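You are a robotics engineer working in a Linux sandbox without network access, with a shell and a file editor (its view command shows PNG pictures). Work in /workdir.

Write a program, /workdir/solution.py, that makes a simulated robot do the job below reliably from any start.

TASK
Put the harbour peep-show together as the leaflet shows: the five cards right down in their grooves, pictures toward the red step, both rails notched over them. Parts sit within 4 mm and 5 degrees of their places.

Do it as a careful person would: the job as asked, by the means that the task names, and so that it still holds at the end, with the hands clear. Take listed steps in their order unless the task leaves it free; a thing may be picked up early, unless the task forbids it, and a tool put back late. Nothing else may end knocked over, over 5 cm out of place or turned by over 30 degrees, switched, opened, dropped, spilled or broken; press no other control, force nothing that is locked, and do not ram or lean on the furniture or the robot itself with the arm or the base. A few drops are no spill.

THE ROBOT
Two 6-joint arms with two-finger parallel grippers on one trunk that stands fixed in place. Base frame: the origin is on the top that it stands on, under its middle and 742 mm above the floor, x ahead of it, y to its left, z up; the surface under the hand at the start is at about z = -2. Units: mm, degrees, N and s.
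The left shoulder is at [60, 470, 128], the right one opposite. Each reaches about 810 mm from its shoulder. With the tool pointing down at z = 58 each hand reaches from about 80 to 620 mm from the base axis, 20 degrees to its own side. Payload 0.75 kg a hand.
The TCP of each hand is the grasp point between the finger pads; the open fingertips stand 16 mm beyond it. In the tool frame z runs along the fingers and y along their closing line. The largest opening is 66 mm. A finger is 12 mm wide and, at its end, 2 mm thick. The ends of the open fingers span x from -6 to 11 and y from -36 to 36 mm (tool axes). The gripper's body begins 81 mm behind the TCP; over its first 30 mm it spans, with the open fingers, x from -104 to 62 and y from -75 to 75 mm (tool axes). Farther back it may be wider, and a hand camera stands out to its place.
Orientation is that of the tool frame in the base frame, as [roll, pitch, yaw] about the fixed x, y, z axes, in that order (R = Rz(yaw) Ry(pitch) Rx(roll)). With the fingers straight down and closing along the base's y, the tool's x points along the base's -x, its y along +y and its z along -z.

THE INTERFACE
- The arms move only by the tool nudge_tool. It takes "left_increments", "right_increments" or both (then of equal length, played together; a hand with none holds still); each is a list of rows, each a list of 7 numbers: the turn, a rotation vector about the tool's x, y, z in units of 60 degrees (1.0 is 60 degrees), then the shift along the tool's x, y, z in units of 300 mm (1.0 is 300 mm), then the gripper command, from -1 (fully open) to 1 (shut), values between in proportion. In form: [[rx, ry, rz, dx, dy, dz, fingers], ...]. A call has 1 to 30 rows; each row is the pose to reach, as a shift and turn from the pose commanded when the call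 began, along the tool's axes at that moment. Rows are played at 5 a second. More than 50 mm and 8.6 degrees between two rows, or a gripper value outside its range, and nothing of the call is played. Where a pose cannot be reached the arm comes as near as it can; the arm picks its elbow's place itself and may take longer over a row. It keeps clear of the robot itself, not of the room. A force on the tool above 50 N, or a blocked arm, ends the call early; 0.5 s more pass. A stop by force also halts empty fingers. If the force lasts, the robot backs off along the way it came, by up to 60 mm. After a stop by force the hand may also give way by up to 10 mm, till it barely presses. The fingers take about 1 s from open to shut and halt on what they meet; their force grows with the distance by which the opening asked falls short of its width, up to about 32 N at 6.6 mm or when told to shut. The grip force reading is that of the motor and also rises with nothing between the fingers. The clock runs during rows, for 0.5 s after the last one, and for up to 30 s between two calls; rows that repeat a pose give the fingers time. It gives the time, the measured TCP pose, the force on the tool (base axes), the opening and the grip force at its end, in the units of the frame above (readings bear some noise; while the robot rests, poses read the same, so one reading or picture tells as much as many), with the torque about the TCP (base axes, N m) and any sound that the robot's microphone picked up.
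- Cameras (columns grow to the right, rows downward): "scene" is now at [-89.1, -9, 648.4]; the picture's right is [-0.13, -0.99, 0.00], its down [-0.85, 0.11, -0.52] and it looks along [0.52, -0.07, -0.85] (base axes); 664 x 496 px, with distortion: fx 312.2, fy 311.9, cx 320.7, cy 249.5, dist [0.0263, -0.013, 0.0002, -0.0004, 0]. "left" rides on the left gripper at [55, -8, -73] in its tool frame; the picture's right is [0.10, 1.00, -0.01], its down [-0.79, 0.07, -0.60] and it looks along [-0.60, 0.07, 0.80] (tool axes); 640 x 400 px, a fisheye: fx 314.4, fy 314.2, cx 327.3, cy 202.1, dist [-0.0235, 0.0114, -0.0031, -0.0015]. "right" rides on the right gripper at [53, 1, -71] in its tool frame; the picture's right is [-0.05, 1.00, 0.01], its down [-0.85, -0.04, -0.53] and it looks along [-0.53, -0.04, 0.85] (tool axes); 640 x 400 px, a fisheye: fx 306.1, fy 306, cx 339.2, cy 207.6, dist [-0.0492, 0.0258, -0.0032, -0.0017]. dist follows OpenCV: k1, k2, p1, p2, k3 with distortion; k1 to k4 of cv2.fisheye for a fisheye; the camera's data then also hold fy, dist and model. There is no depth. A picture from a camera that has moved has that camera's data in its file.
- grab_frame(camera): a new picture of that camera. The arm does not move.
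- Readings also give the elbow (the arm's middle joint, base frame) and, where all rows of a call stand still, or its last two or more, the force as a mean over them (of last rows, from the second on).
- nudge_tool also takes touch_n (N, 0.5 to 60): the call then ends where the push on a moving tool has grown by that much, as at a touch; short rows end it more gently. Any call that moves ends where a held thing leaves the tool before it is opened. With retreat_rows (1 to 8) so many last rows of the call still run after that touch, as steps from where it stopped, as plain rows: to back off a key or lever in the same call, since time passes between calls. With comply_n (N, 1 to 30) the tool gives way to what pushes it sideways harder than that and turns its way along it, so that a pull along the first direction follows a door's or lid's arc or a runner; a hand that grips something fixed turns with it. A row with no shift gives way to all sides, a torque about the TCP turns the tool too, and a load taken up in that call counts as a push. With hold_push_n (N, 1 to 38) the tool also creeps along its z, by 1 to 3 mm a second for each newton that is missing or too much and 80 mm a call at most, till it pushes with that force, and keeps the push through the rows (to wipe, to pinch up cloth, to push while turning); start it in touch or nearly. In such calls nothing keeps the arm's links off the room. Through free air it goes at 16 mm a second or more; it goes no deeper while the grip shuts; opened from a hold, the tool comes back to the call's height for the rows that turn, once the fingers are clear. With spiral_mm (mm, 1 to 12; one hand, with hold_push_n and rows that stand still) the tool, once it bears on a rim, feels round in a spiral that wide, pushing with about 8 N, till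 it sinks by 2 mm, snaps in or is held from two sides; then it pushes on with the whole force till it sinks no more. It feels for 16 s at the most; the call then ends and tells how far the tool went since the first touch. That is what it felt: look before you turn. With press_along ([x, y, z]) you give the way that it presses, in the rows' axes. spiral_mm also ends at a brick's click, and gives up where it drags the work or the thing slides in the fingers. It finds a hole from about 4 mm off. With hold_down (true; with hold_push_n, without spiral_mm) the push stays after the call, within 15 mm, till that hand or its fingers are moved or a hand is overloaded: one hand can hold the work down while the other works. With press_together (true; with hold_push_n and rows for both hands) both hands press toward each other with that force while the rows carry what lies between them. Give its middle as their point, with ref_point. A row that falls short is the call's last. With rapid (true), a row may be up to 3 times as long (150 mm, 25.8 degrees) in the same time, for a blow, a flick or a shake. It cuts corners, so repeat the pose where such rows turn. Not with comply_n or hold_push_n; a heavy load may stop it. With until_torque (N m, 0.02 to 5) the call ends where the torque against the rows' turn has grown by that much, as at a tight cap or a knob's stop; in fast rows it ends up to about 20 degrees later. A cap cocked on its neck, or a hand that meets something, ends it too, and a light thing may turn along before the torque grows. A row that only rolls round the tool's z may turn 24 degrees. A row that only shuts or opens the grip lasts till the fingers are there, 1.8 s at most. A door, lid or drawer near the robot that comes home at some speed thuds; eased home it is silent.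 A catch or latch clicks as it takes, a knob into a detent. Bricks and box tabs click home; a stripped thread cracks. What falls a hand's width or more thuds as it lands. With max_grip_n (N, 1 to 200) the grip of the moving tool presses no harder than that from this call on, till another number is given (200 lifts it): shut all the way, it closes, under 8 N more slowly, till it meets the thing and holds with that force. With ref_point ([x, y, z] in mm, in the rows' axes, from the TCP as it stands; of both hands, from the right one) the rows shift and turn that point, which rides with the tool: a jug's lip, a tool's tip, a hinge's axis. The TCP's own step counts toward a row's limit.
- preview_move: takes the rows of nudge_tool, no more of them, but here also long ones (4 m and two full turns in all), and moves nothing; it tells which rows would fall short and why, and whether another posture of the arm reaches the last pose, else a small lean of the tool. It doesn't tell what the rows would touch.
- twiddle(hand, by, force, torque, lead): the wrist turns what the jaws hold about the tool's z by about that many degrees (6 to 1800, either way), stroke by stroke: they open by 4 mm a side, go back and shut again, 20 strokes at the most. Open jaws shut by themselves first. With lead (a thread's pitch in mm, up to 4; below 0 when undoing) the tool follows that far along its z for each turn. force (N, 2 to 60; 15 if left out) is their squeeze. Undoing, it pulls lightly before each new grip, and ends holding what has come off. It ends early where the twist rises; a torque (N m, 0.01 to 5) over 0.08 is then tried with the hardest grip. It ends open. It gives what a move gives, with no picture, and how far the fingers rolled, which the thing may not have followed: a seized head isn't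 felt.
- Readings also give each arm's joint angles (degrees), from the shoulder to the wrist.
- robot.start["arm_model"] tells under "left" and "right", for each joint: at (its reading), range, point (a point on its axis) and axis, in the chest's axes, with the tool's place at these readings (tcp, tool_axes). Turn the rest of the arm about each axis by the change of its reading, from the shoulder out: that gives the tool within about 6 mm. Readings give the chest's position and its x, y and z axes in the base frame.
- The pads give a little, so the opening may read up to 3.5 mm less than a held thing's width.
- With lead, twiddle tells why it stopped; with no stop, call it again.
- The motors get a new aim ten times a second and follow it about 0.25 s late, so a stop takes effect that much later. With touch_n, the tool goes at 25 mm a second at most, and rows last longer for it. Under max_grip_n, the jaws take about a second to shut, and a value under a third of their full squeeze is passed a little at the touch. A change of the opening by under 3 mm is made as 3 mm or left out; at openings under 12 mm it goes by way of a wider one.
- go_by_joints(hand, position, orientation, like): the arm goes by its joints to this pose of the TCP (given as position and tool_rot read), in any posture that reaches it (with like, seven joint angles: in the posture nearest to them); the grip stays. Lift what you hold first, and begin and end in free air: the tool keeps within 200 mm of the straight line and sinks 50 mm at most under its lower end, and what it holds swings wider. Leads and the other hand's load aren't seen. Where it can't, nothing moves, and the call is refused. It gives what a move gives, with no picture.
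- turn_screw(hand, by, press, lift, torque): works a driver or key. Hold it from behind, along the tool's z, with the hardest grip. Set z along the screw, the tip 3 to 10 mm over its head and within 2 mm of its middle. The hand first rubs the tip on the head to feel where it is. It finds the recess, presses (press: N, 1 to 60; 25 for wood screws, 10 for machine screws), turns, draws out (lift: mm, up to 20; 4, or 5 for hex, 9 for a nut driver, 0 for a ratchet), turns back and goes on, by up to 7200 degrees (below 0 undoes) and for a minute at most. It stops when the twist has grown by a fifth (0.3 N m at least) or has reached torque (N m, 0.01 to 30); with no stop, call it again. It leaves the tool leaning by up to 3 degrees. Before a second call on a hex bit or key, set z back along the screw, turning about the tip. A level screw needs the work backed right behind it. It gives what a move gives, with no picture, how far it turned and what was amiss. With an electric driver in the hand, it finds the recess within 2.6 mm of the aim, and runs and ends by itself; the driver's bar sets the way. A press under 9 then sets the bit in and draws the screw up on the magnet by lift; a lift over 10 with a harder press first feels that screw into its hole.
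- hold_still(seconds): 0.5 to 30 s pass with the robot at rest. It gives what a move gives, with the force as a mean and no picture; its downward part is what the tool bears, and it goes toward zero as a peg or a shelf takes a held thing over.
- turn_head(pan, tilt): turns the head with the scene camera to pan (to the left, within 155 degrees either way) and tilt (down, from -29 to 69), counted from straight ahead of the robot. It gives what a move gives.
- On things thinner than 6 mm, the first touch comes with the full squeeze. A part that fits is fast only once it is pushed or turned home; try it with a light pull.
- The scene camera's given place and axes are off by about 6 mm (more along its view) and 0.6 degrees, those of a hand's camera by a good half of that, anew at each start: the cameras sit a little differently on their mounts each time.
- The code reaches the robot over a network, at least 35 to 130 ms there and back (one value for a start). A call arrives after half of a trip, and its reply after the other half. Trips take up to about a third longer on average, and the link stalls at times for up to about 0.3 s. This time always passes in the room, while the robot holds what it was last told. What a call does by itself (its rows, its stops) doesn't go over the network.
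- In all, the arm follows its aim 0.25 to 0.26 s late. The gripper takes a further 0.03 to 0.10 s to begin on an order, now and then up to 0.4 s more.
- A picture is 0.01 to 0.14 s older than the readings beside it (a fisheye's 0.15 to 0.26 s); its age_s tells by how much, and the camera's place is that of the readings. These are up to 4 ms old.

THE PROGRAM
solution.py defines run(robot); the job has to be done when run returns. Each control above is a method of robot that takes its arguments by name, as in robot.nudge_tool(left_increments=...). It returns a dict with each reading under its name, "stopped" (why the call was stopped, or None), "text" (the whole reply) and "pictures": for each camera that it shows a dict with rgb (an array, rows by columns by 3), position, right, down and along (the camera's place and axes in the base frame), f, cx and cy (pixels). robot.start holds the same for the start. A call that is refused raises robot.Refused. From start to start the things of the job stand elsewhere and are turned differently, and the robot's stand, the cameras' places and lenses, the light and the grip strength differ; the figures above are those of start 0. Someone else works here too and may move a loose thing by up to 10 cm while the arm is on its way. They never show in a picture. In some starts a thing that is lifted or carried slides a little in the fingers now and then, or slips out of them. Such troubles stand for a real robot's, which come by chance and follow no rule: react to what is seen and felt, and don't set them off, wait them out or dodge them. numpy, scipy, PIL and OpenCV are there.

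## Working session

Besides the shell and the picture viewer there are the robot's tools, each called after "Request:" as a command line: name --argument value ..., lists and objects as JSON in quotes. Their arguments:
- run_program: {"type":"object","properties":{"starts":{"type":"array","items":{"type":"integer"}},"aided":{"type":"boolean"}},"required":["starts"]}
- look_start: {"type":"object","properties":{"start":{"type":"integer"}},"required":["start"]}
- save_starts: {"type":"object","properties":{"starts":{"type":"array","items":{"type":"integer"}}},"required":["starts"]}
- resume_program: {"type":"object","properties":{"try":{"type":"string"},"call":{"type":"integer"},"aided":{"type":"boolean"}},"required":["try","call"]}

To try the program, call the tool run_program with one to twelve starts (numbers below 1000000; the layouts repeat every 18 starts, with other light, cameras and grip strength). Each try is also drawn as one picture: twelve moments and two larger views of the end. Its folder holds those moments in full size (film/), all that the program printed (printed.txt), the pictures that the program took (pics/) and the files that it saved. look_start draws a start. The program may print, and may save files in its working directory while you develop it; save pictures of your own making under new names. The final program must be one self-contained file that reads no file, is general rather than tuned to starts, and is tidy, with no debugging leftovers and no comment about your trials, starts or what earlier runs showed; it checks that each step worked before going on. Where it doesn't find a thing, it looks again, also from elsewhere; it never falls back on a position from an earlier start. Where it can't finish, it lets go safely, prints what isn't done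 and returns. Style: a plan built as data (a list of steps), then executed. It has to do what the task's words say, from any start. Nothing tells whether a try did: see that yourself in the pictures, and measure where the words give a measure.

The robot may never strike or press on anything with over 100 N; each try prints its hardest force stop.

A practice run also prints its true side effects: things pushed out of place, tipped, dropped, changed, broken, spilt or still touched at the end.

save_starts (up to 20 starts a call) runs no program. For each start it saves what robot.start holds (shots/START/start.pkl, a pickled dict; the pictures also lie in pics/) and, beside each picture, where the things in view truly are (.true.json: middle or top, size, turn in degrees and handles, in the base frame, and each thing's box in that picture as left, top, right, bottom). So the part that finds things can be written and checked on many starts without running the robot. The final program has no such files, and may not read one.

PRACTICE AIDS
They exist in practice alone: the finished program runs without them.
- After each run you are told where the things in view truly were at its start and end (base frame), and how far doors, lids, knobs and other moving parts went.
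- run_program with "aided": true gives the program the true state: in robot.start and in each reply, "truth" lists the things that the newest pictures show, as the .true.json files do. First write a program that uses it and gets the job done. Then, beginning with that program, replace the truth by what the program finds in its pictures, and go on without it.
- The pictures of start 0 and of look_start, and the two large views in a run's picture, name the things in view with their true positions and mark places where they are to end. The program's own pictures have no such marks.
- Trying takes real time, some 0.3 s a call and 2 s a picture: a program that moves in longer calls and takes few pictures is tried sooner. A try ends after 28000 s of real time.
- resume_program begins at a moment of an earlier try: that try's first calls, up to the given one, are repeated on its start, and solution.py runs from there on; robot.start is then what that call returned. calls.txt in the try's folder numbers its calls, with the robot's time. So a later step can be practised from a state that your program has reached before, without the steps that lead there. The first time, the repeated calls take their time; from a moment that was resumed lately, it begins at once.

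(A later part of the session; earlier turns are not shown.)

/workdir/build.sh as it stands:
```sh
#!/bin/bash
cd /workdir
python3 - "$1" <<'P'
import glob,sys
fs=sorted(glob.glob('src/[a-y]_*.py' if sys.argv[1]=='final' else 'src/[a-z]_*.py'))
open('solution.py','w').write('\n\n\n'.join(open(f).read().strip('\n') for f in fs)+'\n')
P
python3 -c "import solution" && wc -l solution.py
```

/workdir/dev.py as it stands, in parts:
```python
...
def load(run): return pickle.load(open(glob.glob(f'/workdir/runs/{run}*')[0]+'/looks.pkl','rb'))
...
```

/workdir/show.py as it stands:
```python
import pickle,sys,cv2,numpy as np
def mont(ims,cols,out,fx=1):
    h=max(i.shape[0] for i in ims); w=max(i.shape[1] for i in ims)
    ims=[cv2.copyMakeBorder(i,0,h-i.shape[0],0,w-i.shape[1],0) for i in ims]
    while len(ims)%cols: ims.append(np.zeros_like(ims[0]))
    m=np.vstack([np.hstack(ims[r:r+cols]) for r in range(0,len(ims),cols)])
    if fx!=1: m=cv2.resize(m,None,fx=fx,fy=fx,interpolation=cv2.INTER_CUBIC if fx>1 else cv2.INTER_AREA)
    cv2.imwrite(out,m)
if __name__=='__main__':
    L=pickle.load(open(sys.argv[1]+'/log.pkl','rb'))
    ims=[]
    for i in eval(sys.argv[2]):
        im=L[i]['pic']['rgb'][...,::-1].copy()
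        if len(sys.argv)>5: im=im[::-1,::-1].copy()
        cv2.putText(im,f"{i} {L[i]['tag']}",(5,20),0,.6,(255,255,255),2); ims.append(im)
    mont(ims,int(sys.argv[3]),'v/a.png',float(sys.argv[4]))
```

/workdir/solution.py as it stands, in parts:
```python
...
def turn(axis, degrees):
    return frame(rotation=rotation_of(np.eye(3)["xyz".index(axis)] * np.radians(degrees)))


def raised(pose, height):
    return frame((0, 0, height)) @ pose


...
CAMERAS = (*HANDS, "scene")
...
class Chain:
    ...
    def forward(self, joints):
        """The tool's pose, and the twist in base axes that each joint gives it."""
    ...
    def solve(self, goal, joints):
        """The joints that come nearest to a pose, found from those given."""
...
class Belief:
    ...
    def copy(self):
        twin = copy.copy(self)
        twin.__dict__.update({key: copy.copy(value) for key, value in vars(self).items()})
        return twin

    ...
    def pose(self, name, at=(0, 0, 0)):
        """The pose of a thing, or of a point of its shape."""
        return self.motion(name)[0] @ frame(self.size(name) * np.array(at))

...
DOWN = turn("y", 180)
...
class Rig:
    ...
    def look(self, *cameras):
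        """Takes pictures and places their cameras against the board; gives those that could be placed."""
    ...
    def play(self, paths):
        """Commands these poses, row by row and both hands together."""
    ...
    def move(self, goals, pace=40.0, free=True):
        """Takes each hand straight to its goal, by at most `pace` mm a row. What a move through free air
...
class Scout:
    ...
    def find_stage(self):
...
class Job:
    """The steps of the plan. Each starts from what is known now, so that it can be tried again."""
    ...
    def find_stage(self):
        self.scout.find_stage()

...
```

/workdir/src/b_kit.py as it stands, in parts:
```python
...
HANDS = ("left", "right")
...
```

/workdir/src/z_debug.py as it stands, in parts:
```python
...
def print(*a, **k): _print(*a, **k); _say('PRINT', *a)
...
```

Request:
run_program --starts '[6,15,3,10]'

```text
start 6: the program ran to its end; ended at 444 s after 430 calls; force stops 0; side effects: none; picture: runs/010_start6/film.png
truly, at the start (base frame, mm): yellow sky card middle [450.0, -251.0, 61.0], turned -92.0 degrees; green hills card middle [274.0, 159.0, 52.0], turned -92.0 degrees; red houses card middle [461.0, 162.0, 55.0], turned -92.0 degrees; blue boat card middle [347.0, -239.0, 57.0], turned -92.0 degrees; purple curtain card middle [369.0, 140.0, 61.0], turned -92.0 degrees; notched rail middle [296.0, -237.0, 21.0], turned 177.0 degrees; notched rail middle [180.0, -209.0, 9.0], turned -2.0 degrees; grooved stage middle [305.0, -46.0, 30.0], turned -92.0 degrees; peep-show board middle [362.0, -47.0, 13.0], turned -92.0 degrees; peep-show leaflet middle [632.0, -55.0, 128.0], turned -92.0 degrees
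truly, at the end (base frame, mm): yellow sky card middle [363.0, -47.0, 72.0], turned -92.0 degrees; green hills card middle [337.0, -44.0, 64.0], turned -92.0 degrees; red houses card middle [311.0, -44.0, 66.0], turned -92.0 degrees; blue boat card middle [285.0, -45.0, 68.0], turned -92.0 degrees; purple curtain card middle [259.0, -44.0, 72.0], turned -92.0 degrees; notched rail middle [310.0, -94.0, 122.0], turned -92.0 degrees; notched rail middle [312.0, 3.0, 122.0], turned -91.0 degrees; grooved stage middle [305.0, -45.0, 30.0], turned -92.0 degrees; peep-show board middle [362.0, -47.0, 13.0], turned -92.0 degrees
yel 1.3 0.1 1.0; gre 0.2 0.0 0.7; red 0.4 1.0 1.8; Could not put card 4 into its groove: the fingers missed the blue.
blu 0.0 0.4 1.0; pur 0.5 0.0 0.7; fir 1.2 0.7 0.4; sec 1.3 0.2 0.5; The peep-show is together.
cpu 82 looks 83

start 15: the program ran to its end; ended at 444 s after 397 calls; force stops 0; side effects: none; picture: runs/010_start15/film.png
truly, at the start (base frame, mm): yellow sky card middle [427.0, -243.0, 61.0], turned -91.0 degrees; green hills card middle [250.0, 164.0, 53.0], turned -91.0 degrees; red houses card middle [437.0, 168.0, 56.0], turned -91.0 degrees; blue boat card middle [324.0, -231.0, 58.0], turned -91.0 degrees; purple curtain card middle [342.0, 145.0, 61.0], turned -91.0 degrees; notched rail middle [279.0, -231.0, 22.0], turned 170.0 degrees; notched rail middle [142.0, -234.0, 2.0], turned -11.0 degrees; grooved stage middle [281.0, -40.0, 31.0], turned -91.0 degrees; peep-show board middle [338.0, -41.0, 14.0], turned -91.0 degrees; peep-show leaflet middle [612.0, -60.0, 129.0], turned -93.0 degrees
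truly, at the end (base frame, mm): yellow sky card middle [339.0, -40.0, 73.0], turned -91.0 degrees; green hills card middle [313.0, -37.0, 64.0], turned -91.0 degrees; red houses card middle [287.0, -38.0, 67.0], turned -91.0 degrees; blue boat card middle [261.0, -39.0, 69.0], turned -91.0 degrees; purple curtain card middle [235.0, -38.0, 73.0], turned -91.0 degrees; notched rail middle [286.0, -88.0, 122.0], turned 89.0 degrees; notched rail middle [288.0, 9.0, 122.0], turned -91.0 degrees; grooved stage middle [281.0, -39.0, 31.0], turned -91.0 degrees; peep-show board middle [338.0, -41.0, 14.0], turned -91.0 degrees
yel 1.5 0.3 0.9; gre 0.5 0.2 0.5; red 0.6 0.6 1.0; blu 0.3 0.3 0.6; pur 0.2 0.2 0.7; sec 1.3 0.3 0.4; fir 1.2 0.3 0.2; The peep-show is together.
cpu 83 looks 76

start 3: the program ran to its end; ended at 677 s after 643 calls; force stops 0; side effects: none; picture: runs/010_start3/film.png
truly, at the start (base frame, mm): yellow sky card middle [450.0, -294.0, 67.0], turned -91.0 degrees; green hills card middle [262.0, 126.0, 58.0], turned -91.0 degrees; red houses card middle [455.0, 133.0, 61.0], turned -91.0 degrees; blue boat card middle [344.0, -283.0, 63.0], turned -91.0 degrees; purple curtain card middle [360.0, 108.0, 67.0], turned -91.0 degrees; notched rail middle [282.0, -304.0, 25.0], turned -179.0 degrees; notched rail middle [133.0, -273.0, 12.0], turned -59.0 degrees; grooved stage middle [297.0, -84.0, 35.0], turned -91.0 degrees; peep-show board middle [356.0, -85.0, 17.0], turned -91.0 degrees; peep-show leaflet middle [626.0, -88.0, 131.0], turned -91.0 degrees; yellow t-shirt middle [377.0, -712.0, 35.0], its own corners (two of the hem, then the upper outer ends) [[315.0, -716.0, 4.0], [369.0, -717.0, 5.0], [409.0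, -814.0, 4.0], [325.0, -641.0, 4.0]], the middle of its top edge [469.0, -726.0, 7.0], 20% lying open; round brush middle [775.0, -206.0, 247.0], turned -2.0 degrees; round brush middle [805.0, -251.0, 254.0], turned -2.0 degrees; shirt tray middle [373.0, -725.0, 29.0], turned -91.0 degrees; grey stoneware pot middle [812.0, -212.0, 196.0], turned -2.0 degrees; round brush middle [818.0, -176.0, 239.0], turned -2.0 degrees
truly, at the end (base frame, mm): yellow sky card middle [357.0, -85.0, 78.0], turned -91.0 degrees; green hills card middle [330.0, -82.0, 69.0], turned -91.0 degrees; red houses card middle [303.0, -83.0, 72.0], turned -91.0 degrees; blue boat card middle [276.0, -84.0, 74.0], turned -91.0 degrees; purple curtain card middle [249.0, -84.0, 78.0], turned -91.0 degrees; notched rail middle [302.0, -135.0, 130.0], turned 89.0 degrees; notched rail middle [304.0, -34.0, 130.0], turned -91.0 degrees; grooved stage middle [297.0, -85.0, 35.0], turned -91.0 degrees; peep-show board middle [356.0, -85.0, 17.0], turned -91.0 degrees
yel 1.5 0.6 0.6; Could not put card 2 into its groove: the green is not where it was.
Could not put card 2 into its groove: the green does not go right down.
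Could not put card 2 into its groove: the green does not go right down.
Could not put card 2 into its groove: the green caught on the rim of its seat.
gre 0.0 1.0 1.0; red 0.6 1.4 1.6; Could not put card 4 into its groove: the blue does not line up with its seat.
blu 0.5 1.4 0.8; Could not put card 5 into its groove: the purple does not line up with its seat.
pur 0.8 0.6 0.8; sec 0.3 0.3 0.6; fir 0.5 0.5 0.4; The peep-show is together.
cpu 138 looks 129

start 10: the program ran to its end; ended at 439 s after 374 calls; force stops 0; side effects: none; picture: runs/010_start10/film.png
truly, at the start (base frame, mm): yellow sky card middle [393.0, -278.0, 66.0], turned -96.0 degrees; green hills card middle [244.0, 146.0, 57.0], turned -95.0 degrees; red houses card middle [432.0, 137.0, 60.0], turned -95.0 degrees; blue boat card middle [290.0, -258.0, 62.0], turned -95.0 degrees; purple curtain card middle [338.0, 121.0, 66.0], turned -96.0 degrees; notched rail middle [225.0, -273.0, 26.0], turned -165.0 degrees; notched rail middle [99.0, -236.0, 19.0], turned -125.0 degrees; grooved stage middle [261.0, -61.0, 35.0], turned -96.0 degrees; peep-show board middle [318.0, -67.0, 18.0], turned -96.0 degrees; peep-show leaflet middle [590.0, -69.0, 132.0], turned -97.0 degrees
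truly, at the end (base frame, mm): yellow sky card middle [319.0, -67.0, 77.0], turned -95.0 degrees; green hills card middle [293.0, -62.0, 69.0], turned -95.0 degrees; red houses card middle [267.0, -60.0, 72.0], turned -95.0 degrees; blue boat card middle [240.0, -60.0, 74.0], turned -95.0 degrees; purple curtain card middle [214.0, -57.0, 77.0], turned -95.0 degrees; notched rail middle [262.0, -111.0, 128.0], turned -95.0 degrees; notched rail middle [271.0, -14.0, 128.0], turned -95.0 degrees; grooved stage middle [261.0, -62.0, 35.0], turned -95.0 degrees; peep-show board middle [318.0, -67.0, 18.0], turned -96.0 degrees; peep-show leaflet middle [590.0, -69.0, 132.0], turned -97.0 degrees
yel 0.6 1.5 1.0; gre 0.7 0.5 0.7; red 0.9 0.0 1.3; blu 0.3 0.4 0.5; pur 0.7 0.7 0.8; sec 1.0 0.3 0.2; fir 0.5 0.2 0.7; The peep-show is together.
cpu 81 looks 70
```

View /workdir/runs/010_start6/film.png

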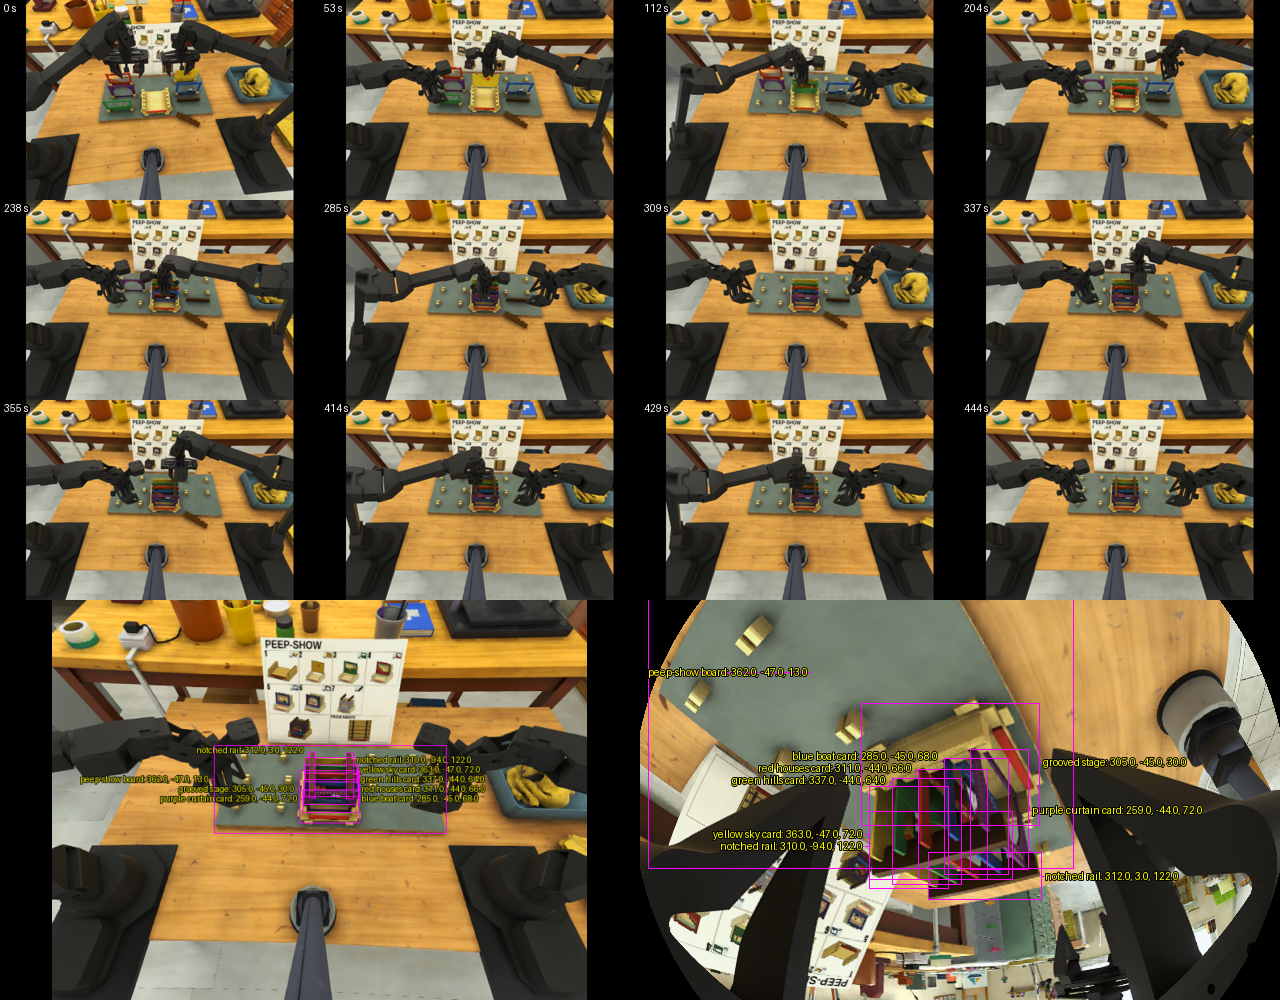

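```bash
cd /workdir && cat > lg.sh <<'E'
#!/bin/bash
# lg.sh run from to
sed -n "$2,$3p" runs/$1/log.txt | sed -E "s/ +/ /g; s/\[ /[/g; s/ \]/]/g; s/'//g; s/pace: //; s/, free: False/ c/; s/\(left, right, scene\)//; s/-0\. /0 /g; s/, / /g; s/ trim \[[^]]*\]//" 
E
chmod +x lg.sh; grep -n "PRINT\|!!\|LEAF" runs/010_start3/log.txt | cut -c1-170; n=$(grep -n "CHOOSE green" runs/010_start3/log.txt | head -1 | cut -d: -f1); ./lg.sh 010_start3 $n $((n+62))
```

```text
27:LEAFLET (['yellow', 'green', 'red', 'blue', 'purple'], np.float32(0.40170133)) [[0.20999999344348907, 0.8500000238418579], [-0.25999999046325684, 0.33000001311302185],
87:PRINT yel 1.5 0.6 0.6
146:PRINT Could not put card 2 into its groove: the green is not where it was.
225:PRINT Could not put card 2 into its groove: the green does not go right down.
303:PRINT Could not put card 2 into its groove: the green does not go right down.
344:PRINT Could not put card 2 into its groove: the green caught on the rim of its seat.
416:PRINT gre 0.0 1.0 1.0
473:PRINT red 0.6 1.4 1.6
530:PRINT Could not put card 4 into its groove: the blue does not line up with its seat.
579:PRINT blu 0.5 1.4 0.8
628:PRINT Could not put card 5 into its groove: the purple does not line up with its seat.
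695:PRINT pur 0.8 0.6 0.8
787:PRINT sec 0.3 0.3 0.6
849:PRINT fir 0.5 0.5 0.4
853:PRINT The peep-show is together.
854:PRINT cpu 138 looks 129
CHOOSE green left [0. -1.5 103.3 110.4 110.4 -29.6] [3. 33. 1.4 100.] [260.7 127.2 15.2 0.1 -0.1 -0.4]
 mv t88 l [261. 155. 191.] err [-0.5 -0.1 4.8] [-0.4 -0.2 -0.] F [3.9 -4.8 0.8] o 32.9 
 mv t88 r [212. -271. 196.] err [-0.4 -0.1 -5.3] [-0.8 0.5 -0.1] F [-2.5 -2.5 -1.9] o 66.1 
 mv t90 l [261. 155. 171.] err [0.7 -0.7 -1.6] [-0.2 0.3 -0.1] F [-0.2 -2.2 1.6] o 32.9 
 LOOK 17 (left scene) | l:l 0.97 0.0 | l:s 0.86 4.8 | s:s 0.83 0.1
 al green 0.96 [0.3 0.4 -1.1 0.2 -0.1 -0.]
 mv t92 l [262. 140. 142.] err [0.9 -0.4 -0.3] [0. 0.1 0.2] F [1.1 0.1 3.1] o 32.9 
 LOOK 18 (left scene) | l:l 0.99 0.0 | l:s 0.87 0.4 | s:s 0.83 0.1
 al green 0.91 [-0.4 -0.5 0.6 -0.3 0.1 -0.]
 mv t94 l [262. 125. 117.] err [-0.1 -0.2 -1.1] [0.2 0.1 -0.] F [0.6 0.1 3.7] o 32.9 {15 c}
 grip left 0 -> 2.4 26.4 [0.5 -0.5 0.5 0.1 -0.1 0.6]
 mv t98 l [262. 125. 155.] err [-1.3 1.1 2.] [0.1 -0.3 -0.4] F [0.8 0.5 -3.4] o 2.4 {20 c}
 mv t100 l [260. 126. 266.] err [-1.8 3.2 1.9] [0.2 -0.3 -0.] F [0.0 0.3 -3.8] o 2.4 
INSERT green
 mv t103 l [330. -84. 276.] err [1.4 -1.3 -8.7] [1. 0.2 0.1] F [-5.5 10.0 -5.9] o 2.4 
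 mv t103 r [212. -272. 195.] err [-1.1 -0.9 4.2] [0.6 -0.7 0.6] F [-0.5 1.1 -3.6] o 66.1 
 mv t105 l [330. -84. 180.] err [-1.6 -1. -6.4] [0.4 0.1 -0.1] F [-5.2 9.6 -3.4] o 2.4 {25}
 LOOK 19  | r:r 1.00 0.0 | l:s 0.92 0.9 | r:s 0.84 0.7 | s:s 0.82 0.1
 al green 0.88 [0.2 -0.6 0.4 0 -0.1 0.4]
 al green 0.88 [0.2 -0.6 0.5 0. -0.2 0.4]
 al green 0.87 [0.2 -0.6 0.4 0 -0.1 0.4]
 miss green [[-0.9 -1.5 46.2] [-1.5 -1.5 47.2]]
 mv t108 l [330. -84. 168.] err [1.1 -1.1 0.4] [-0.2 0 -0.1] F [6.8 -12.2 2.0] o 2.4 {8}
 LOOK 20  | r:r 1.00 0.0 | l:s 0.88 0.4 | r:s 0.84 0.1 | s:s 0.83 0.1
 al green 0.91 [0 -0.5 0.1 -0.2 0. -0.]
 miss green [[0.9 -1.8 43.5] [1.2 -1.8 42.7]]
 mv t111 l [330. -83. 165.] err [1. 0.2 0.2] [0 0 -0.1] F [6.9 -10.1 2.5] o 2.4 {8}
 LOOK 21  | r:r 1.00 0.0 | l:s 0.87 0.9 | r:s 0.84 0.1 | s:s 0.82 0.1
 al green 0.77 [0.3 1.8 -0.5 0.5 -0.1 0.1]
 al green 0.78 [0.4 1.6 -0.5 0.5 -0.1 0.1]
 al green 0.76 [0.4 1.7 -0.7 0.4 -0.1 0.1]
 miss green [[0.8 1.4 38.0] [1.0 1.4 38.9]]
 mv t114 l [330. -84. 164.] err [-1.3 -0.4 -0.] [0.1 0. 0.] F [5.9 -8.7 2.3] o 2.4 {8}
 LOOK 22  | r:r 1.00 0.0 | l:s 0.90 1.2 | r:s 0.86 0.1 | s:s 0.82 0.1
 al green 0.80 [-0.1 -1.1 0.5 -0.3 0. -0.]
 al green 0.77 [-0.1 -1.1 0.1 -0.3 0. -0.1]
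 al green 0.81 [-0.2 -1.1 0.7 -0.2 0. -0.1]
 miss green [[-0.8 -0.9 37.5] [-0.8 -0.9 37.4]]
 mv t116 l [330. -84. 162.] err [-0.5 0.6 -2.7] [0.2 0.3 0.2] F [-1.1 1.0 -2.9] o 2.4 {8}
 LOOK 23  | r:r 1.00 0.0 | l:s 0.90 0.2 | r:s 0.86 0.1 | s:s 0.82 0.0
 al green 0.84 [0 0.7 -0.2 0.2 0. -0.]
 al green 0.86 [-0.1 0.3 -0.2 0.1 0. -0.1]
 al green 0.85 [-0.1 0.5 -0.3 0.1 0. -0.1]
 miss green [[-1.1 1.8 32.8] [-1.4 1.8 33.9]]
 mv t120 l [330. -84. 166.] err [-0.6 0. 0.6] [0.1 0. -0.1] F [0.0 -0.2 -3.8] o 2.4 {8}
 LOOK 24  | r:r 1.00 0.0 | l:s 0.91 0.3 | r:s 0.85 0.1 | s:s 0.83 0.2
 al green 0.82 [0 -0.7 0.1 -0.3 0 -0.]
 al green 0.80 [-0.1 -0.6 0.2 -0.2 0. -0.]
 al green 0.82 [0 -0.7 0.1 -0.3 0 -0.1]
 miss green [[-0.6 -0.7 40.4] [-0.4 -0.7 39.9]]
 mv t122 l [330. -84. 163.] err [2.5 -0.1 0.6] [-0.3 -0.3 0.2] F [0.8 -2.1 3.6] o 2.4 {8 c}
 mv t124 l [330. -84. 159.] err [1.7 -0.5 0.] [-0.3 -0.2 0.2] F [1.5 -2.8 2.4] o 2.4 {8 c}
 mv t125 l [330. -84. 155.] err [2.1 -2. 3.] [-0.7 -0.3 0.4] F [4.3 -4.0 6.7] o 2.4 {8 c}
 mv t126 l [330. -84. 151.] err [2.4 -1.3 3.7] [-0.7 -0.2 0.4] F [3.4 -3.3 5.6] o 2.4 {8 c}
 LOOK 25  | r:r 1.00 0.0 | l:s 0.75 0.4 | r:s 0.85 0.2 | s:s 0.82 0.2
 al green 0.34 [0.3 -1.8 -1.4 -1. -0.2 0.6]
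 al green 0.40 [1.8 -1.2 -1.8 -1. -1.3 1.8]
 al green 0.42 [1.6 -1.1 -1.6 -0.9 -1.5 1.9]
PRINT Could not put card 2 into its groove: the green is not where it was.
 mv t130 l [333. -85. 195.] err [0. 0.4 4.8] [-0.3 -0.2 -0.1] F [-6.6 10.3 -3.2] o 2.4 {20 c}
 mv t132 l [333. -85. 276.] err [0.9 1. 1.9] [-0.4 -0.3 0.] F [0.6 -0.8 -3.9] o 2.4 
 mv t135 l [217. 109. 286.] err [-2. 1.4 9.4] [-1.1 -0.7 0.4] F [3.4 -6.0 2.7] o 2.4 
 mv t135 r [213. -272. 195.] err [2.3 0.7 -3.1] [-0.5 0.3 -0.3] F [-0.1 0.1 3.5] o 66.1 
```

```bash
cd /workdir && cat > f4.py <<'E'
from dev import *
W,H=260,190; rows=[]
for r in sys.argv[1:]:
    M=load(r)['moves']
    for h in HANDS:
        m=[x for x in M if x['h']==h and x['free']]
        d=np.degrees([x['q']-x['q0'] for x in m]); e=np.degrees([x['cmd']-x['q'] for x in m]); out=f'{r} {h[0]}'
        for j in range(6):
            im=np.full((H,W,3),255,np.uint8); sc=(130,35,65,65,65,65)[j]
            cv2.line(im,(0,H//2),(W,H//2),(200,200,200)); cv2.line(im,(W//2,0),(W//2,H),(200,200,200)); cv2.rectangle(im,(0,0),(W-1,H-1),(0,0,0))
            for t in (.1,1,10):
                for sg in (-1,1): x=int(W/2+sg*np.arcsinh(t/.05)*16); cv2.line(im,(x,H//2-4),(x,H//2+4),(150,150,150))
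            for sg in (-1,1): y=int(H/2-sg*.5*sc); cv2.line(im,(W//2-6,y),(W//2+6,y),(0,150,0))
            for a,b,x in zip(d[:,j],e[:,j],m): cv2.circle(im,(int(W/2+np.arcsinh(a/.05)*16),int(H/2-b*sc)),2,(0,0,220) if x['load'] else (200,80,0),-1)
            cv2.putText(im,f'{r[9:]}{h[0]} j{j}',(3,14),0,.45,(0,0,0)); rows.append(im)
            p,n=e[(d[:,j]>.1)&(d[:,j]<8),j],e[(d[:,j]<-.1)&(d[:,j]>-8),j]
            out+=f' | {np.median(n):.2f} {np.median(p):.2f}'
        print(out)
mont(rows,6,'v/a.png')
E
python3 f4.py 010_start3 010_start6 010_start10
```

```text
010_start3 l | -0.21 0.05 | -1.47 1.14 | -0.83 -0.01 | 0.13 0.31 | 0.02 0.31 | -0.11 0.00
010_start3 r | -0.57 -0.33 | -0.66 0.69 | -0.78 0.15 | 0.72 0.96 | -0.00 0.30 | -0.53 -0.39
010_start6 l | -0.07 0.28 | -0.62 1.03 | -0.57 0.15 | -0.25 -0.04 | -0.20 0.21 | 0.09 0.30
010_start6 r | -0.03 0.22 | -1.02 0.76 | -0.66 0.40 | -0.22 -0.06 | -0.21 0.29 | 0.10 0.20
010_start10 l | -0.32 0.08 | -0.47 1.15 | -0.85 0.04 | 0.06 0.43 | -0.09 0.35 | -0.25 0.10
010_start10 r | -0.17 0.07 | -0.89 0.56 | -0.50 0.13 | 0.14 0.25 | -0.14 0.20 | -0.34 0.18
```

View /workdir/v/a.png

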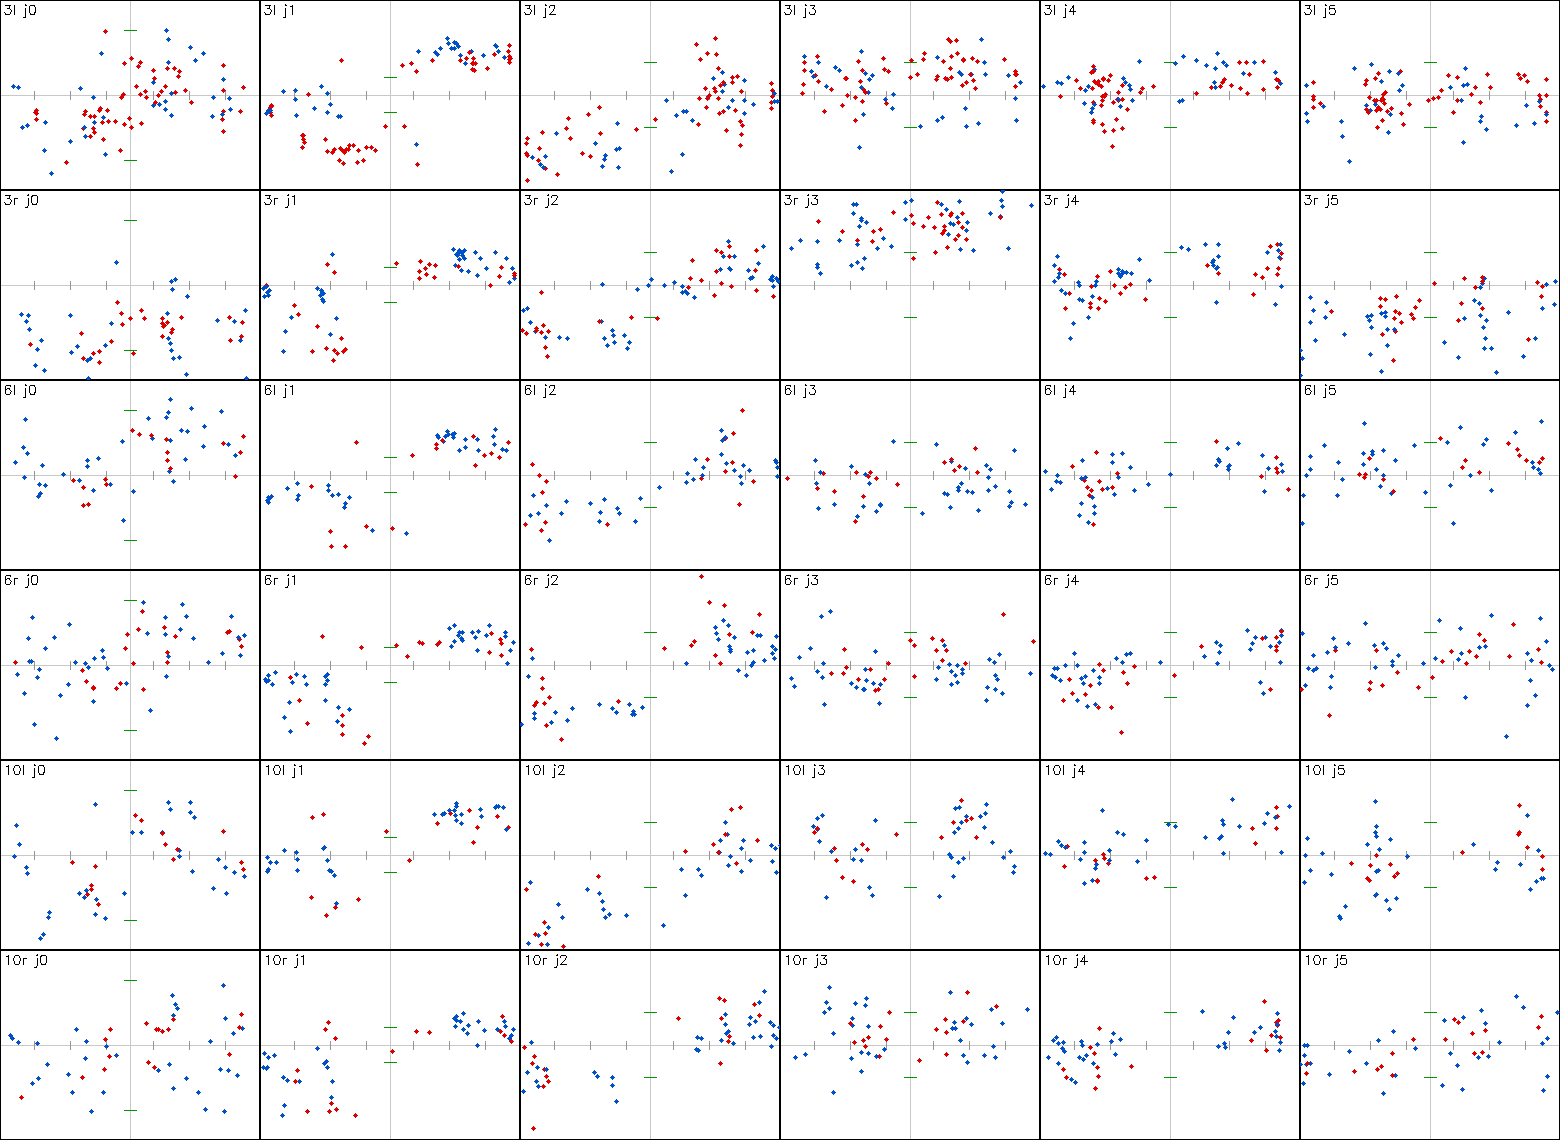

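```bash
cd /workdir && cat > f5.py <<'E'
from dev import *
M=load(sys.argv[1])['moves']; h=sys.argv[2]; a,b=map(float,sys.argv[3:5])
for x in M:
    if x['h']==h and a<=x['t']<=b:
        q,c,d=np.degrees(x['q']),np.degrees(x['cmd']),np.degrees(x['q']-x['q0'])
        print(f"{x['t']:.0f} n{x['n']} {'f' if x['free'] else 'c'}",*[f"| {q[j]:.2f} d{d[j]:+.2f} e{c[j]-q[j]:+.2f} s{x['slack'][j]:+.1f}" for j in range(3)])
E
python3 f5.py 010_start3 left 100 175; sed -n 95,100p runs/010_start3/calls.txt | cut -c1-400
```

```text
103 n12 f | 57.93 d+8.41 e+0.22 s+1.0 | 34.02 d+42.49 e+1.01 s+1.0 | 40.20 d-56.57 e-0.89 s-1.0
105 n8 f | 58.36 d+0.43 e+0.02 s+1.0 | 38.27 d+4.26 e+0.90 s+1.0 | 47.56 d+7.36 e-0.77 s+1.0
108 n4 f | 57.95 d-0.42 e-0.15 s-1.0 | 37.78 d-0.50 e-1.58 s-1.0 | 49.41 d+1.85 e-0.06 s+1.0
111 n3 f | 57.93 d-0.02 e+0.24 s+1.0 | 37.61 d-0.17 e-1.60 s-1.0 | 50.47 d+1.06 e-0.00 s+1.0
114 n3 f | 58.16 d+0.23 e+0.06 s+1.0 | 37.27 d-0.33 e-1.55 s-1.0 | 51.35 d+0.89 e-0.06 s+1.0
116 n3 f | 58.03 d-0.13 e-0.21 s-1.0 | 37.33 d+0.05 e-0.90 s-0.4 | 51.87 d+0.52 e-0.45 s+1.0
120 n4 f | 58.03 d+0.01 e-0.25 s-1.0 | 37.27 d-0.05 e-1.60 s-1.0 | 50.82 d-1.06 e-0.95 s-1.0
122 n3 c | 57.86 d-0.17 e-0.09 s-1.0 | 37.35 d+0.07 e+0.64 s+1.0 | 51.30 d+0.49 e-0.27 s+1.0
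124 n3 c | 57.93 d+0.07 e+0.14 s+1.0 | 37.34 d-0.01 e+0.64 s+1.0 | 52.14 d+0.83 e-0.39 s+1.0
125 n3 c | 57.97 d+0.04 e+0.11 s+1.0 | 37.37 d+0.03 e+0.62 s+1.0 | 52.35 d+0.22 e+0.08 s+1.0
126 n4 c | 57.85 d-0.12 e+0.22 s+1.0 | 37.37 d-0.01 e+0.64 s+1.0 | 52.94 d+0.59 e+0.16 s+1.0
130 n6 c | 57.82 d-0.03 e+0.08 s+1.0 | 37.98 d+0.61 e+0.73 s+1.0 | 43.38 d-9.56 e-0.37 s-1.0
132 n6 f | 57.43 d-0.40 e-0.13 s-1.0 | 31.86 d-6.11 e-1.15 s-1.0 | 42.71 d-0.67 e-1.57 s-1.0
135 n12 f | 66.17 d+8.74 e-0.28 s+1.0 | -9.99 d-41.86 e-0.32 s-1.0 | 91.90 d+49.19 e-0.20 s+1.0
139 n12 f | 57.26 d-8.91 e-0.14 s-1.0 | 33.92 d+43.91 e+0.93 s+1.0 | 40.11 d-51.79 e-0.67 s-1.0
141 n8 f | 58.08 d+0.82 e+0.03 s+1.0 | 38.31 d+4.39 e+0.73 s+1.0 | 47.42 d+7.32 e-0.41 s+1.0
143 n3 f | 58.06 d-0.02 e+0.00 s+0.7 | 38.45 d+0.13 e-1.97 s-1.0 | 47.87 d+0.45 e+0.77 s+1.0
146 n4 f | 57.97 d-0.09 e-0.12 s-0.5 | 37.99 d-0.46 e-1.97 s-1.0 | 49.40 d+1.53 e+0.86 s+1.0
149 n3 f | 57.81 d-0.16 e-0.12 s-1.0 | 37.41 d-0.58 e-1.88 s-1.0 | 50.96 d+1.57 e+0.62 s+1.0
152 n3 f | 57.91 d+0.10 e+0.18 s+1.0 | 37.28 d-0.13 e-1.88 s-1.0 | 51.54 d+0.58 e+0.54 s+1.0
155 n3 c | 57.96 d+0.05 e+0.19 s+1.0 | 37.24 d-0.04 e+0.56 s+1.0 | 52.73 d+1.19 e-0.43 s+1.0
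156 n3 c | 58.01 d+0.05 e+0.14 s+1.0 | 37.38 d+0.13 e+0.44 s+1.0 | 52.36 d-0.38 e-0.18 s-1.0
157 n3 c | 58.02 d+0.01 e-0.01 s+0.1 | 37.33 d-0.05 e+0.50 s+1.0 | 53.18 d+0.83 e+0.37 s+1.0
160 n3 c | 57.98 d-0.04 e+0.01 s-0.3 | 37.36 d+0.03 e+0.83 s+1.0 | 53.15 d-0.03 e-0.54 s-1.0
163 n3 c | 57.91 d-0.07 e-0.24 s-1.0 | 37.33 d-0.03 e+0.95 s+1.0 | 53.20 d+0.05 e-0.66 s-1.0
166 n3 c | 58.05 d+0.13 e+0.23 s+1.0 | 37.17 d-0.16 e-1.91 s-1.0 | 54.39 d+1.19 e+0.51 s+1.0
167 n3 c | 58.07 d+0.02 e+0.20 s+1.0 | 37.17 d-0.00 e-0.88 s-0.1 | 55.22 d+0.83 e+0.33 s+1.0
168 n3 c | 58.13 d+0.06 e+0.14 s+1.0 | 37.11 d-0.06 e+0.48 s+1.0 | 55.97 d+0.75 e+0.20 s+1.0
169 n3 c | 58.11 d-0.02 e+0.02 s+0.1 | 37.15 d+0.04 e+0.52 s+1.0 | 56.66 d+0.69 e+0.12 s+1.0
171 n3 c | 58.13 d+0.02 e-0.07 s-0.4 | 37.19 d+0.04 e+0.57 s+1.0 | 57.03 d+0.36 e+0.35 s+1.0
172 n4 c | 58.09 d-0.04 e-0.11 s-1.0 | 37.13 d-0.06 e+0.73 s+1.0 | 57.57 d+0.55 e+0.38 s+1.0
174 n4 c | 58.06 d-0.03 e-0.07 s-0.9 | 37.23 d+0.10 e+0.74 s+1.0 | 58.13 d+0.55 e+0.39 s+1.0
95 110.9 s grab_frame
96 111.1 s grab_frame
97 111.2 s grab_frame
98 113.7 s nudge_tool
99 113.8 s grab_frame
100 114.0 s grab_frame
```

```bash
cd /workdir && cat f3.py | head -30; python3 - <<'E'
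from dev import *
F=pickle.load(open('runs/006_start0/fr.pkl','rb')); print(type(F),len(F)); x=F[5] if isinstance(F,list) else F; print(str(x)[:1500])
D=load('010_start3'); print({k:v for k,v in D['looks'][20]['pics']['left'].items() if k!='rgb'})
E
```

```text
from mdl import *; from show import mont
L=pickle.load(open('runs/004_start0/log.pkl','rb')); poses=pickle.load(open('poses2.pkl','rb'))
ks=[k for k in range(len(L)) if k not in (25,26,27,46,47,48)]; pics={k:mk(L[k]['pic']) for k in ks}
p=pickle.load(open('params.pkl','rb')); p.update(ox=0,oy=0,by=-.5,hc=2,hz=24,hcz=3,hg=2,yy=-215.1,ry=226.8,bw=160,bl=340); free=[k for k in p if k not in ('ox','yy','ry')]
for it,rg in enumerate([(4,3),(3,2),(2,2),(2,2)]):
    sol=world_solids(p); sh=Shape(sol); raw=np.vstack([v for v,m in sol]); off=np.cumsum([0]+[len(v) for v,m in sol])
    A=np.zeros((len(sh.points),2),int); f=np.zeros(len(A))
    for e in np.unique(sh.edges):
        j=np.nonzero(sh.edges==e)[0]; o=sh.owners[j[0]]; v=raw[off[o]:off[o+1]]-sh.points[j[0]]; t=sh.tangents[j[0]]
        on=np.nonzero(np.linalg.norm(np.cross(v,t),axis=1)<.01)[0]; on=on[np.argsort(v[on]@t)][[0,-1]]+off[o]
        A[j]=on; f[j]=(sh.points[j]-raw[on[0]])@t/((raw[on[1]]-raw[on[0]])@t)
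    D=np.array([np.vstack([v for v,m in world_solids({**p,k:p[k]+.01})])-raw for k in free])/.01
    D=D[:,A[:,0]]*(1-f[:,None])+D[:,A[:,1]]*f[:,None]
    H=np.eye(len(free)+8)*2; g=np.zeros(len(free)+8); q=[]
    for k in ks:
        pic=pics[k]; T,i,n,tg,r,tot=fit(pic,sh,poses[k],rg); poses[k]=T
        def res(T,d=0): return ((pic.project(carry(inverse(T),sh.points[i]+d))-tg)*n).sum(1)
        J=np.array([res(T@frame(e[:3],rotation_of(e[3:])))-r for e in np.eye(6)*1e-5]).T/1e-5
        JX=np.array([res(T,e)-r for e in np.eye(3)*1e-3]).T/1e-3; K=np.einsum('pnk,nk->np',D[:,i],JX)
        ii,_,_,col,_,_=samples(pic,sh,T); a=pic.colours(tg+n*1.5).mean(1); b=pic.colours(tg-n*1.5).mean(1)
        X=np.c_[(a-b)/(a+b),n,((tg-pic.centre)*n).sum(1)/100]; K=np.c_[K,X*(L[k]['cam']=='left'),X*(L[k]['cam']=='right')]
        w=np.sqrt(1/(1+(r/(rg[1]/3))**2)); J*=w[:,None];K*=w[:,None]; Q=np.linalg.qr(J)[0]; K=K-Q@(Q.T@K)
        H+=K.T@K; g+=K.T@(r*w); q.append(np.median(abs(r)))
    x=-np.linalg.solve(H,g)
    for k,d in zip(free,x): p[k]+=d
    print(it,np.mean(q),x[-8:])
print({k:round(float(v),1) for k,v in p.items()}); pickle.dump(p,open('params3.pkl','wb')); pickle.dump(poses,open('poses3.pkl','wb'))
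sh=Shape(world_solids(p),1.5)
mont([overlay(pics[k],samples(pics[k],sh,poses[k])[1],1.5)[::-1,::-1] for k in (3,9,18,40)],2,'v/a.png')
<class 'list'> 124
('j0', (array([263.22, -36.75, 170.  ]), array([[ 0.02, -1.  ,  0.  ],
       [-1.  , -0.02,  0.  ],
       [-0.  , -0.  , -1.  ]])), (array([264.2, -37.9, 173.9]), array([[ 0.01, -1.  ,  0.01],
       [-1.  , -0.01,  0.01],
       [-0.01, -0.01, -1.  ]])), array([ 1.13,  0.43,  1.16, -0.  ,  1.55, -0.45]), array([ 1.13,  0.42,  1.16, -0.  ,  1.55, -0.45]), [-0.9, -1.4, 1.8])
{'position': array([327.1,   0.4, 206.7]), 'right': array([ 0.99,  0.08, -0.09]), 'down': array([ 0.12, -0.39,  0.91]), 'along': array([ 0.04, -0.92, -0.4 ]), 'f': 289.0, 'cx': 304.9, 'cy': 198.8, 'fy': 288.9, 'dist': array([-0.01,  0.01, -0.01, -0.  ]), 'model': 'fisheye', 'age_s': 0.221}
```

```bash
cd /workdir && ./build.sh final >/dev/null && cat >> solution.py <<'E'

def run(robot):
    import pickle
    job = Job(robot); rig = job.rig; L = []
    old = rig.note
    def note(r): rig.last = r; old(r)
    rig.note = note
    job.find_stage()
    def rec(tag, pic=True):
        r = rig.last; d = dict(tag=tag, r={k: v for k, v in r.items() if k != 'pictures'}, cmd=rig.command['left'].copy())
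        if pic:
            g = robot.grab_frame(camera='left'); d['g'] = {k: v for k, v in g.items() if k != 'pictures'}; d['pic'] = g['pictures']['left']
        L.append(d)
    goal = rig.belief.pose('stage', (34, 0, 160)) @ turn('x', -30) @ turn('z', -90) @ DOWN
    rig.move({'left': raised(goal, 60)}); rig.move({'left': goal}); rig.look(*CAMERAS)
    B = vars(rig.belief.copy()); B.pop('chains')
    for i in range(8):
        rig.move({'right': raised(rig.belief.pose('right'), 5)}); rec('other')
    for i in range(4):
        rig.play({'left': [rig.command['left']] * 2}); rec('still')
    ch = rig.chains['left']
    for j, step, n in ((0, .06, 9), (0, -.06, 9), (1, .4, 5), (1, -.4, 10), (1, .4, 8), (2, .2, 6), (2, -.2, 8)):
        for i in range(n):
            q = ch.solve(rig.command['left'], rig.belief.joints['left']); q[j] += np.radians(step)
            rig.play({'left': [ch.forward(q)[0]] * 3}); rec(f'j{j}')
    pickle.dump(dict(L=L, B=B, start={k: v for k, v in robot.start.items() if k != 'pictures'}), open('x.pkl', 'wb'))
E
```

```text
(no output)
```

Request:
run_program --starts '[3]'

```text
start 3: the program ran to its end; ended at 108 s after 148 calls; force stops 0; side effects: none; picture: runs/011_start3/film.png
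truly, at the start (base frame, mm): yellow sky card middle [450.0, -294.0, 67.0], turned -91.0 degrees; green hills card middle [262.0, 126.0, 58.0], turned -91.0 degrees; red houses card middle [455.0, 133.0, 61.0], turned -91.0 degrees; blue boat card middle [344.0, -283.0, 63.0], turned -91.0 degrees; purple curtain card middle [360.0, 108.0, 67.0], turned -91.0 degrees; notched rail middle [282.0, -304.0, 25.0], turned -179.0 degrees; notched rail middle [133.0, -273.0, 12.0], turned -59.0 degrees; grooved stage middle [297.0, -84.0, 35.0], turned -91.0 degrees; peep-show board middle [356.0, -85.0, 17.0], turned -91.0 degrees; peep-show leaflet middle [626.0, -88.0, 131.0], turned -91.0 degrees; yellow t-shirt middle [377.0, -712.0, 35.0], its own corners (two of the hem, then the upper outer ends) [[315.0, -716.0, 4.0], [369.0, -717.0, 5.0], [409.0, -814.0, 4.0], [325.0, -641.0, 4.0]], the middle of its top edge [469.0, -726.0, 7.0], 20% lying open; round brush middle [775.0, -206.0, 247.0], turned -2.0 degrees; round brush middle [805.0, -251.0, 254.0], turned -2.0 degrees; shirt tray middle [373.0, -725.0, 29.0], turned -91.0 degrees; grey stoneware pot middle [812.0, -212.0, 196.0], turned -2.0 degrees; round brush middle [818.0, -176.0, 239.0], turned -2.0 degrees
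truly, at the end (base frame, mm): yellow sky card middle [450.0, -294.0, 67.0], turned -91.0 degrees; green hills card middle [262.0, 126.0, 58.0], turned -91.0 degrees; red houses card middle [455.0, 133.0, 61.0], turned -91.0 degrees; blue boat card middle [344.0, -283.0, 63.0], turned -91.0 degrees; purple curtain card middle [360.0, 108.0, 67.0], turned -91.0 degrees; notched rail middle [282.0, -304.0, 25.0], turned -179.0 degrees; notched rail middle [133.0, -273.0, 12.0], turned -59.0 degrees; grooved stage middle [297.0, -84.0, 35.0], turned -91.0 degrees; peep-show board middle [356.0, -85.0, 17.0], turned -91.0 degrees; peep-show leaflet middle [626.0, -88.0, 131.0], turned -91.0 degrees
```

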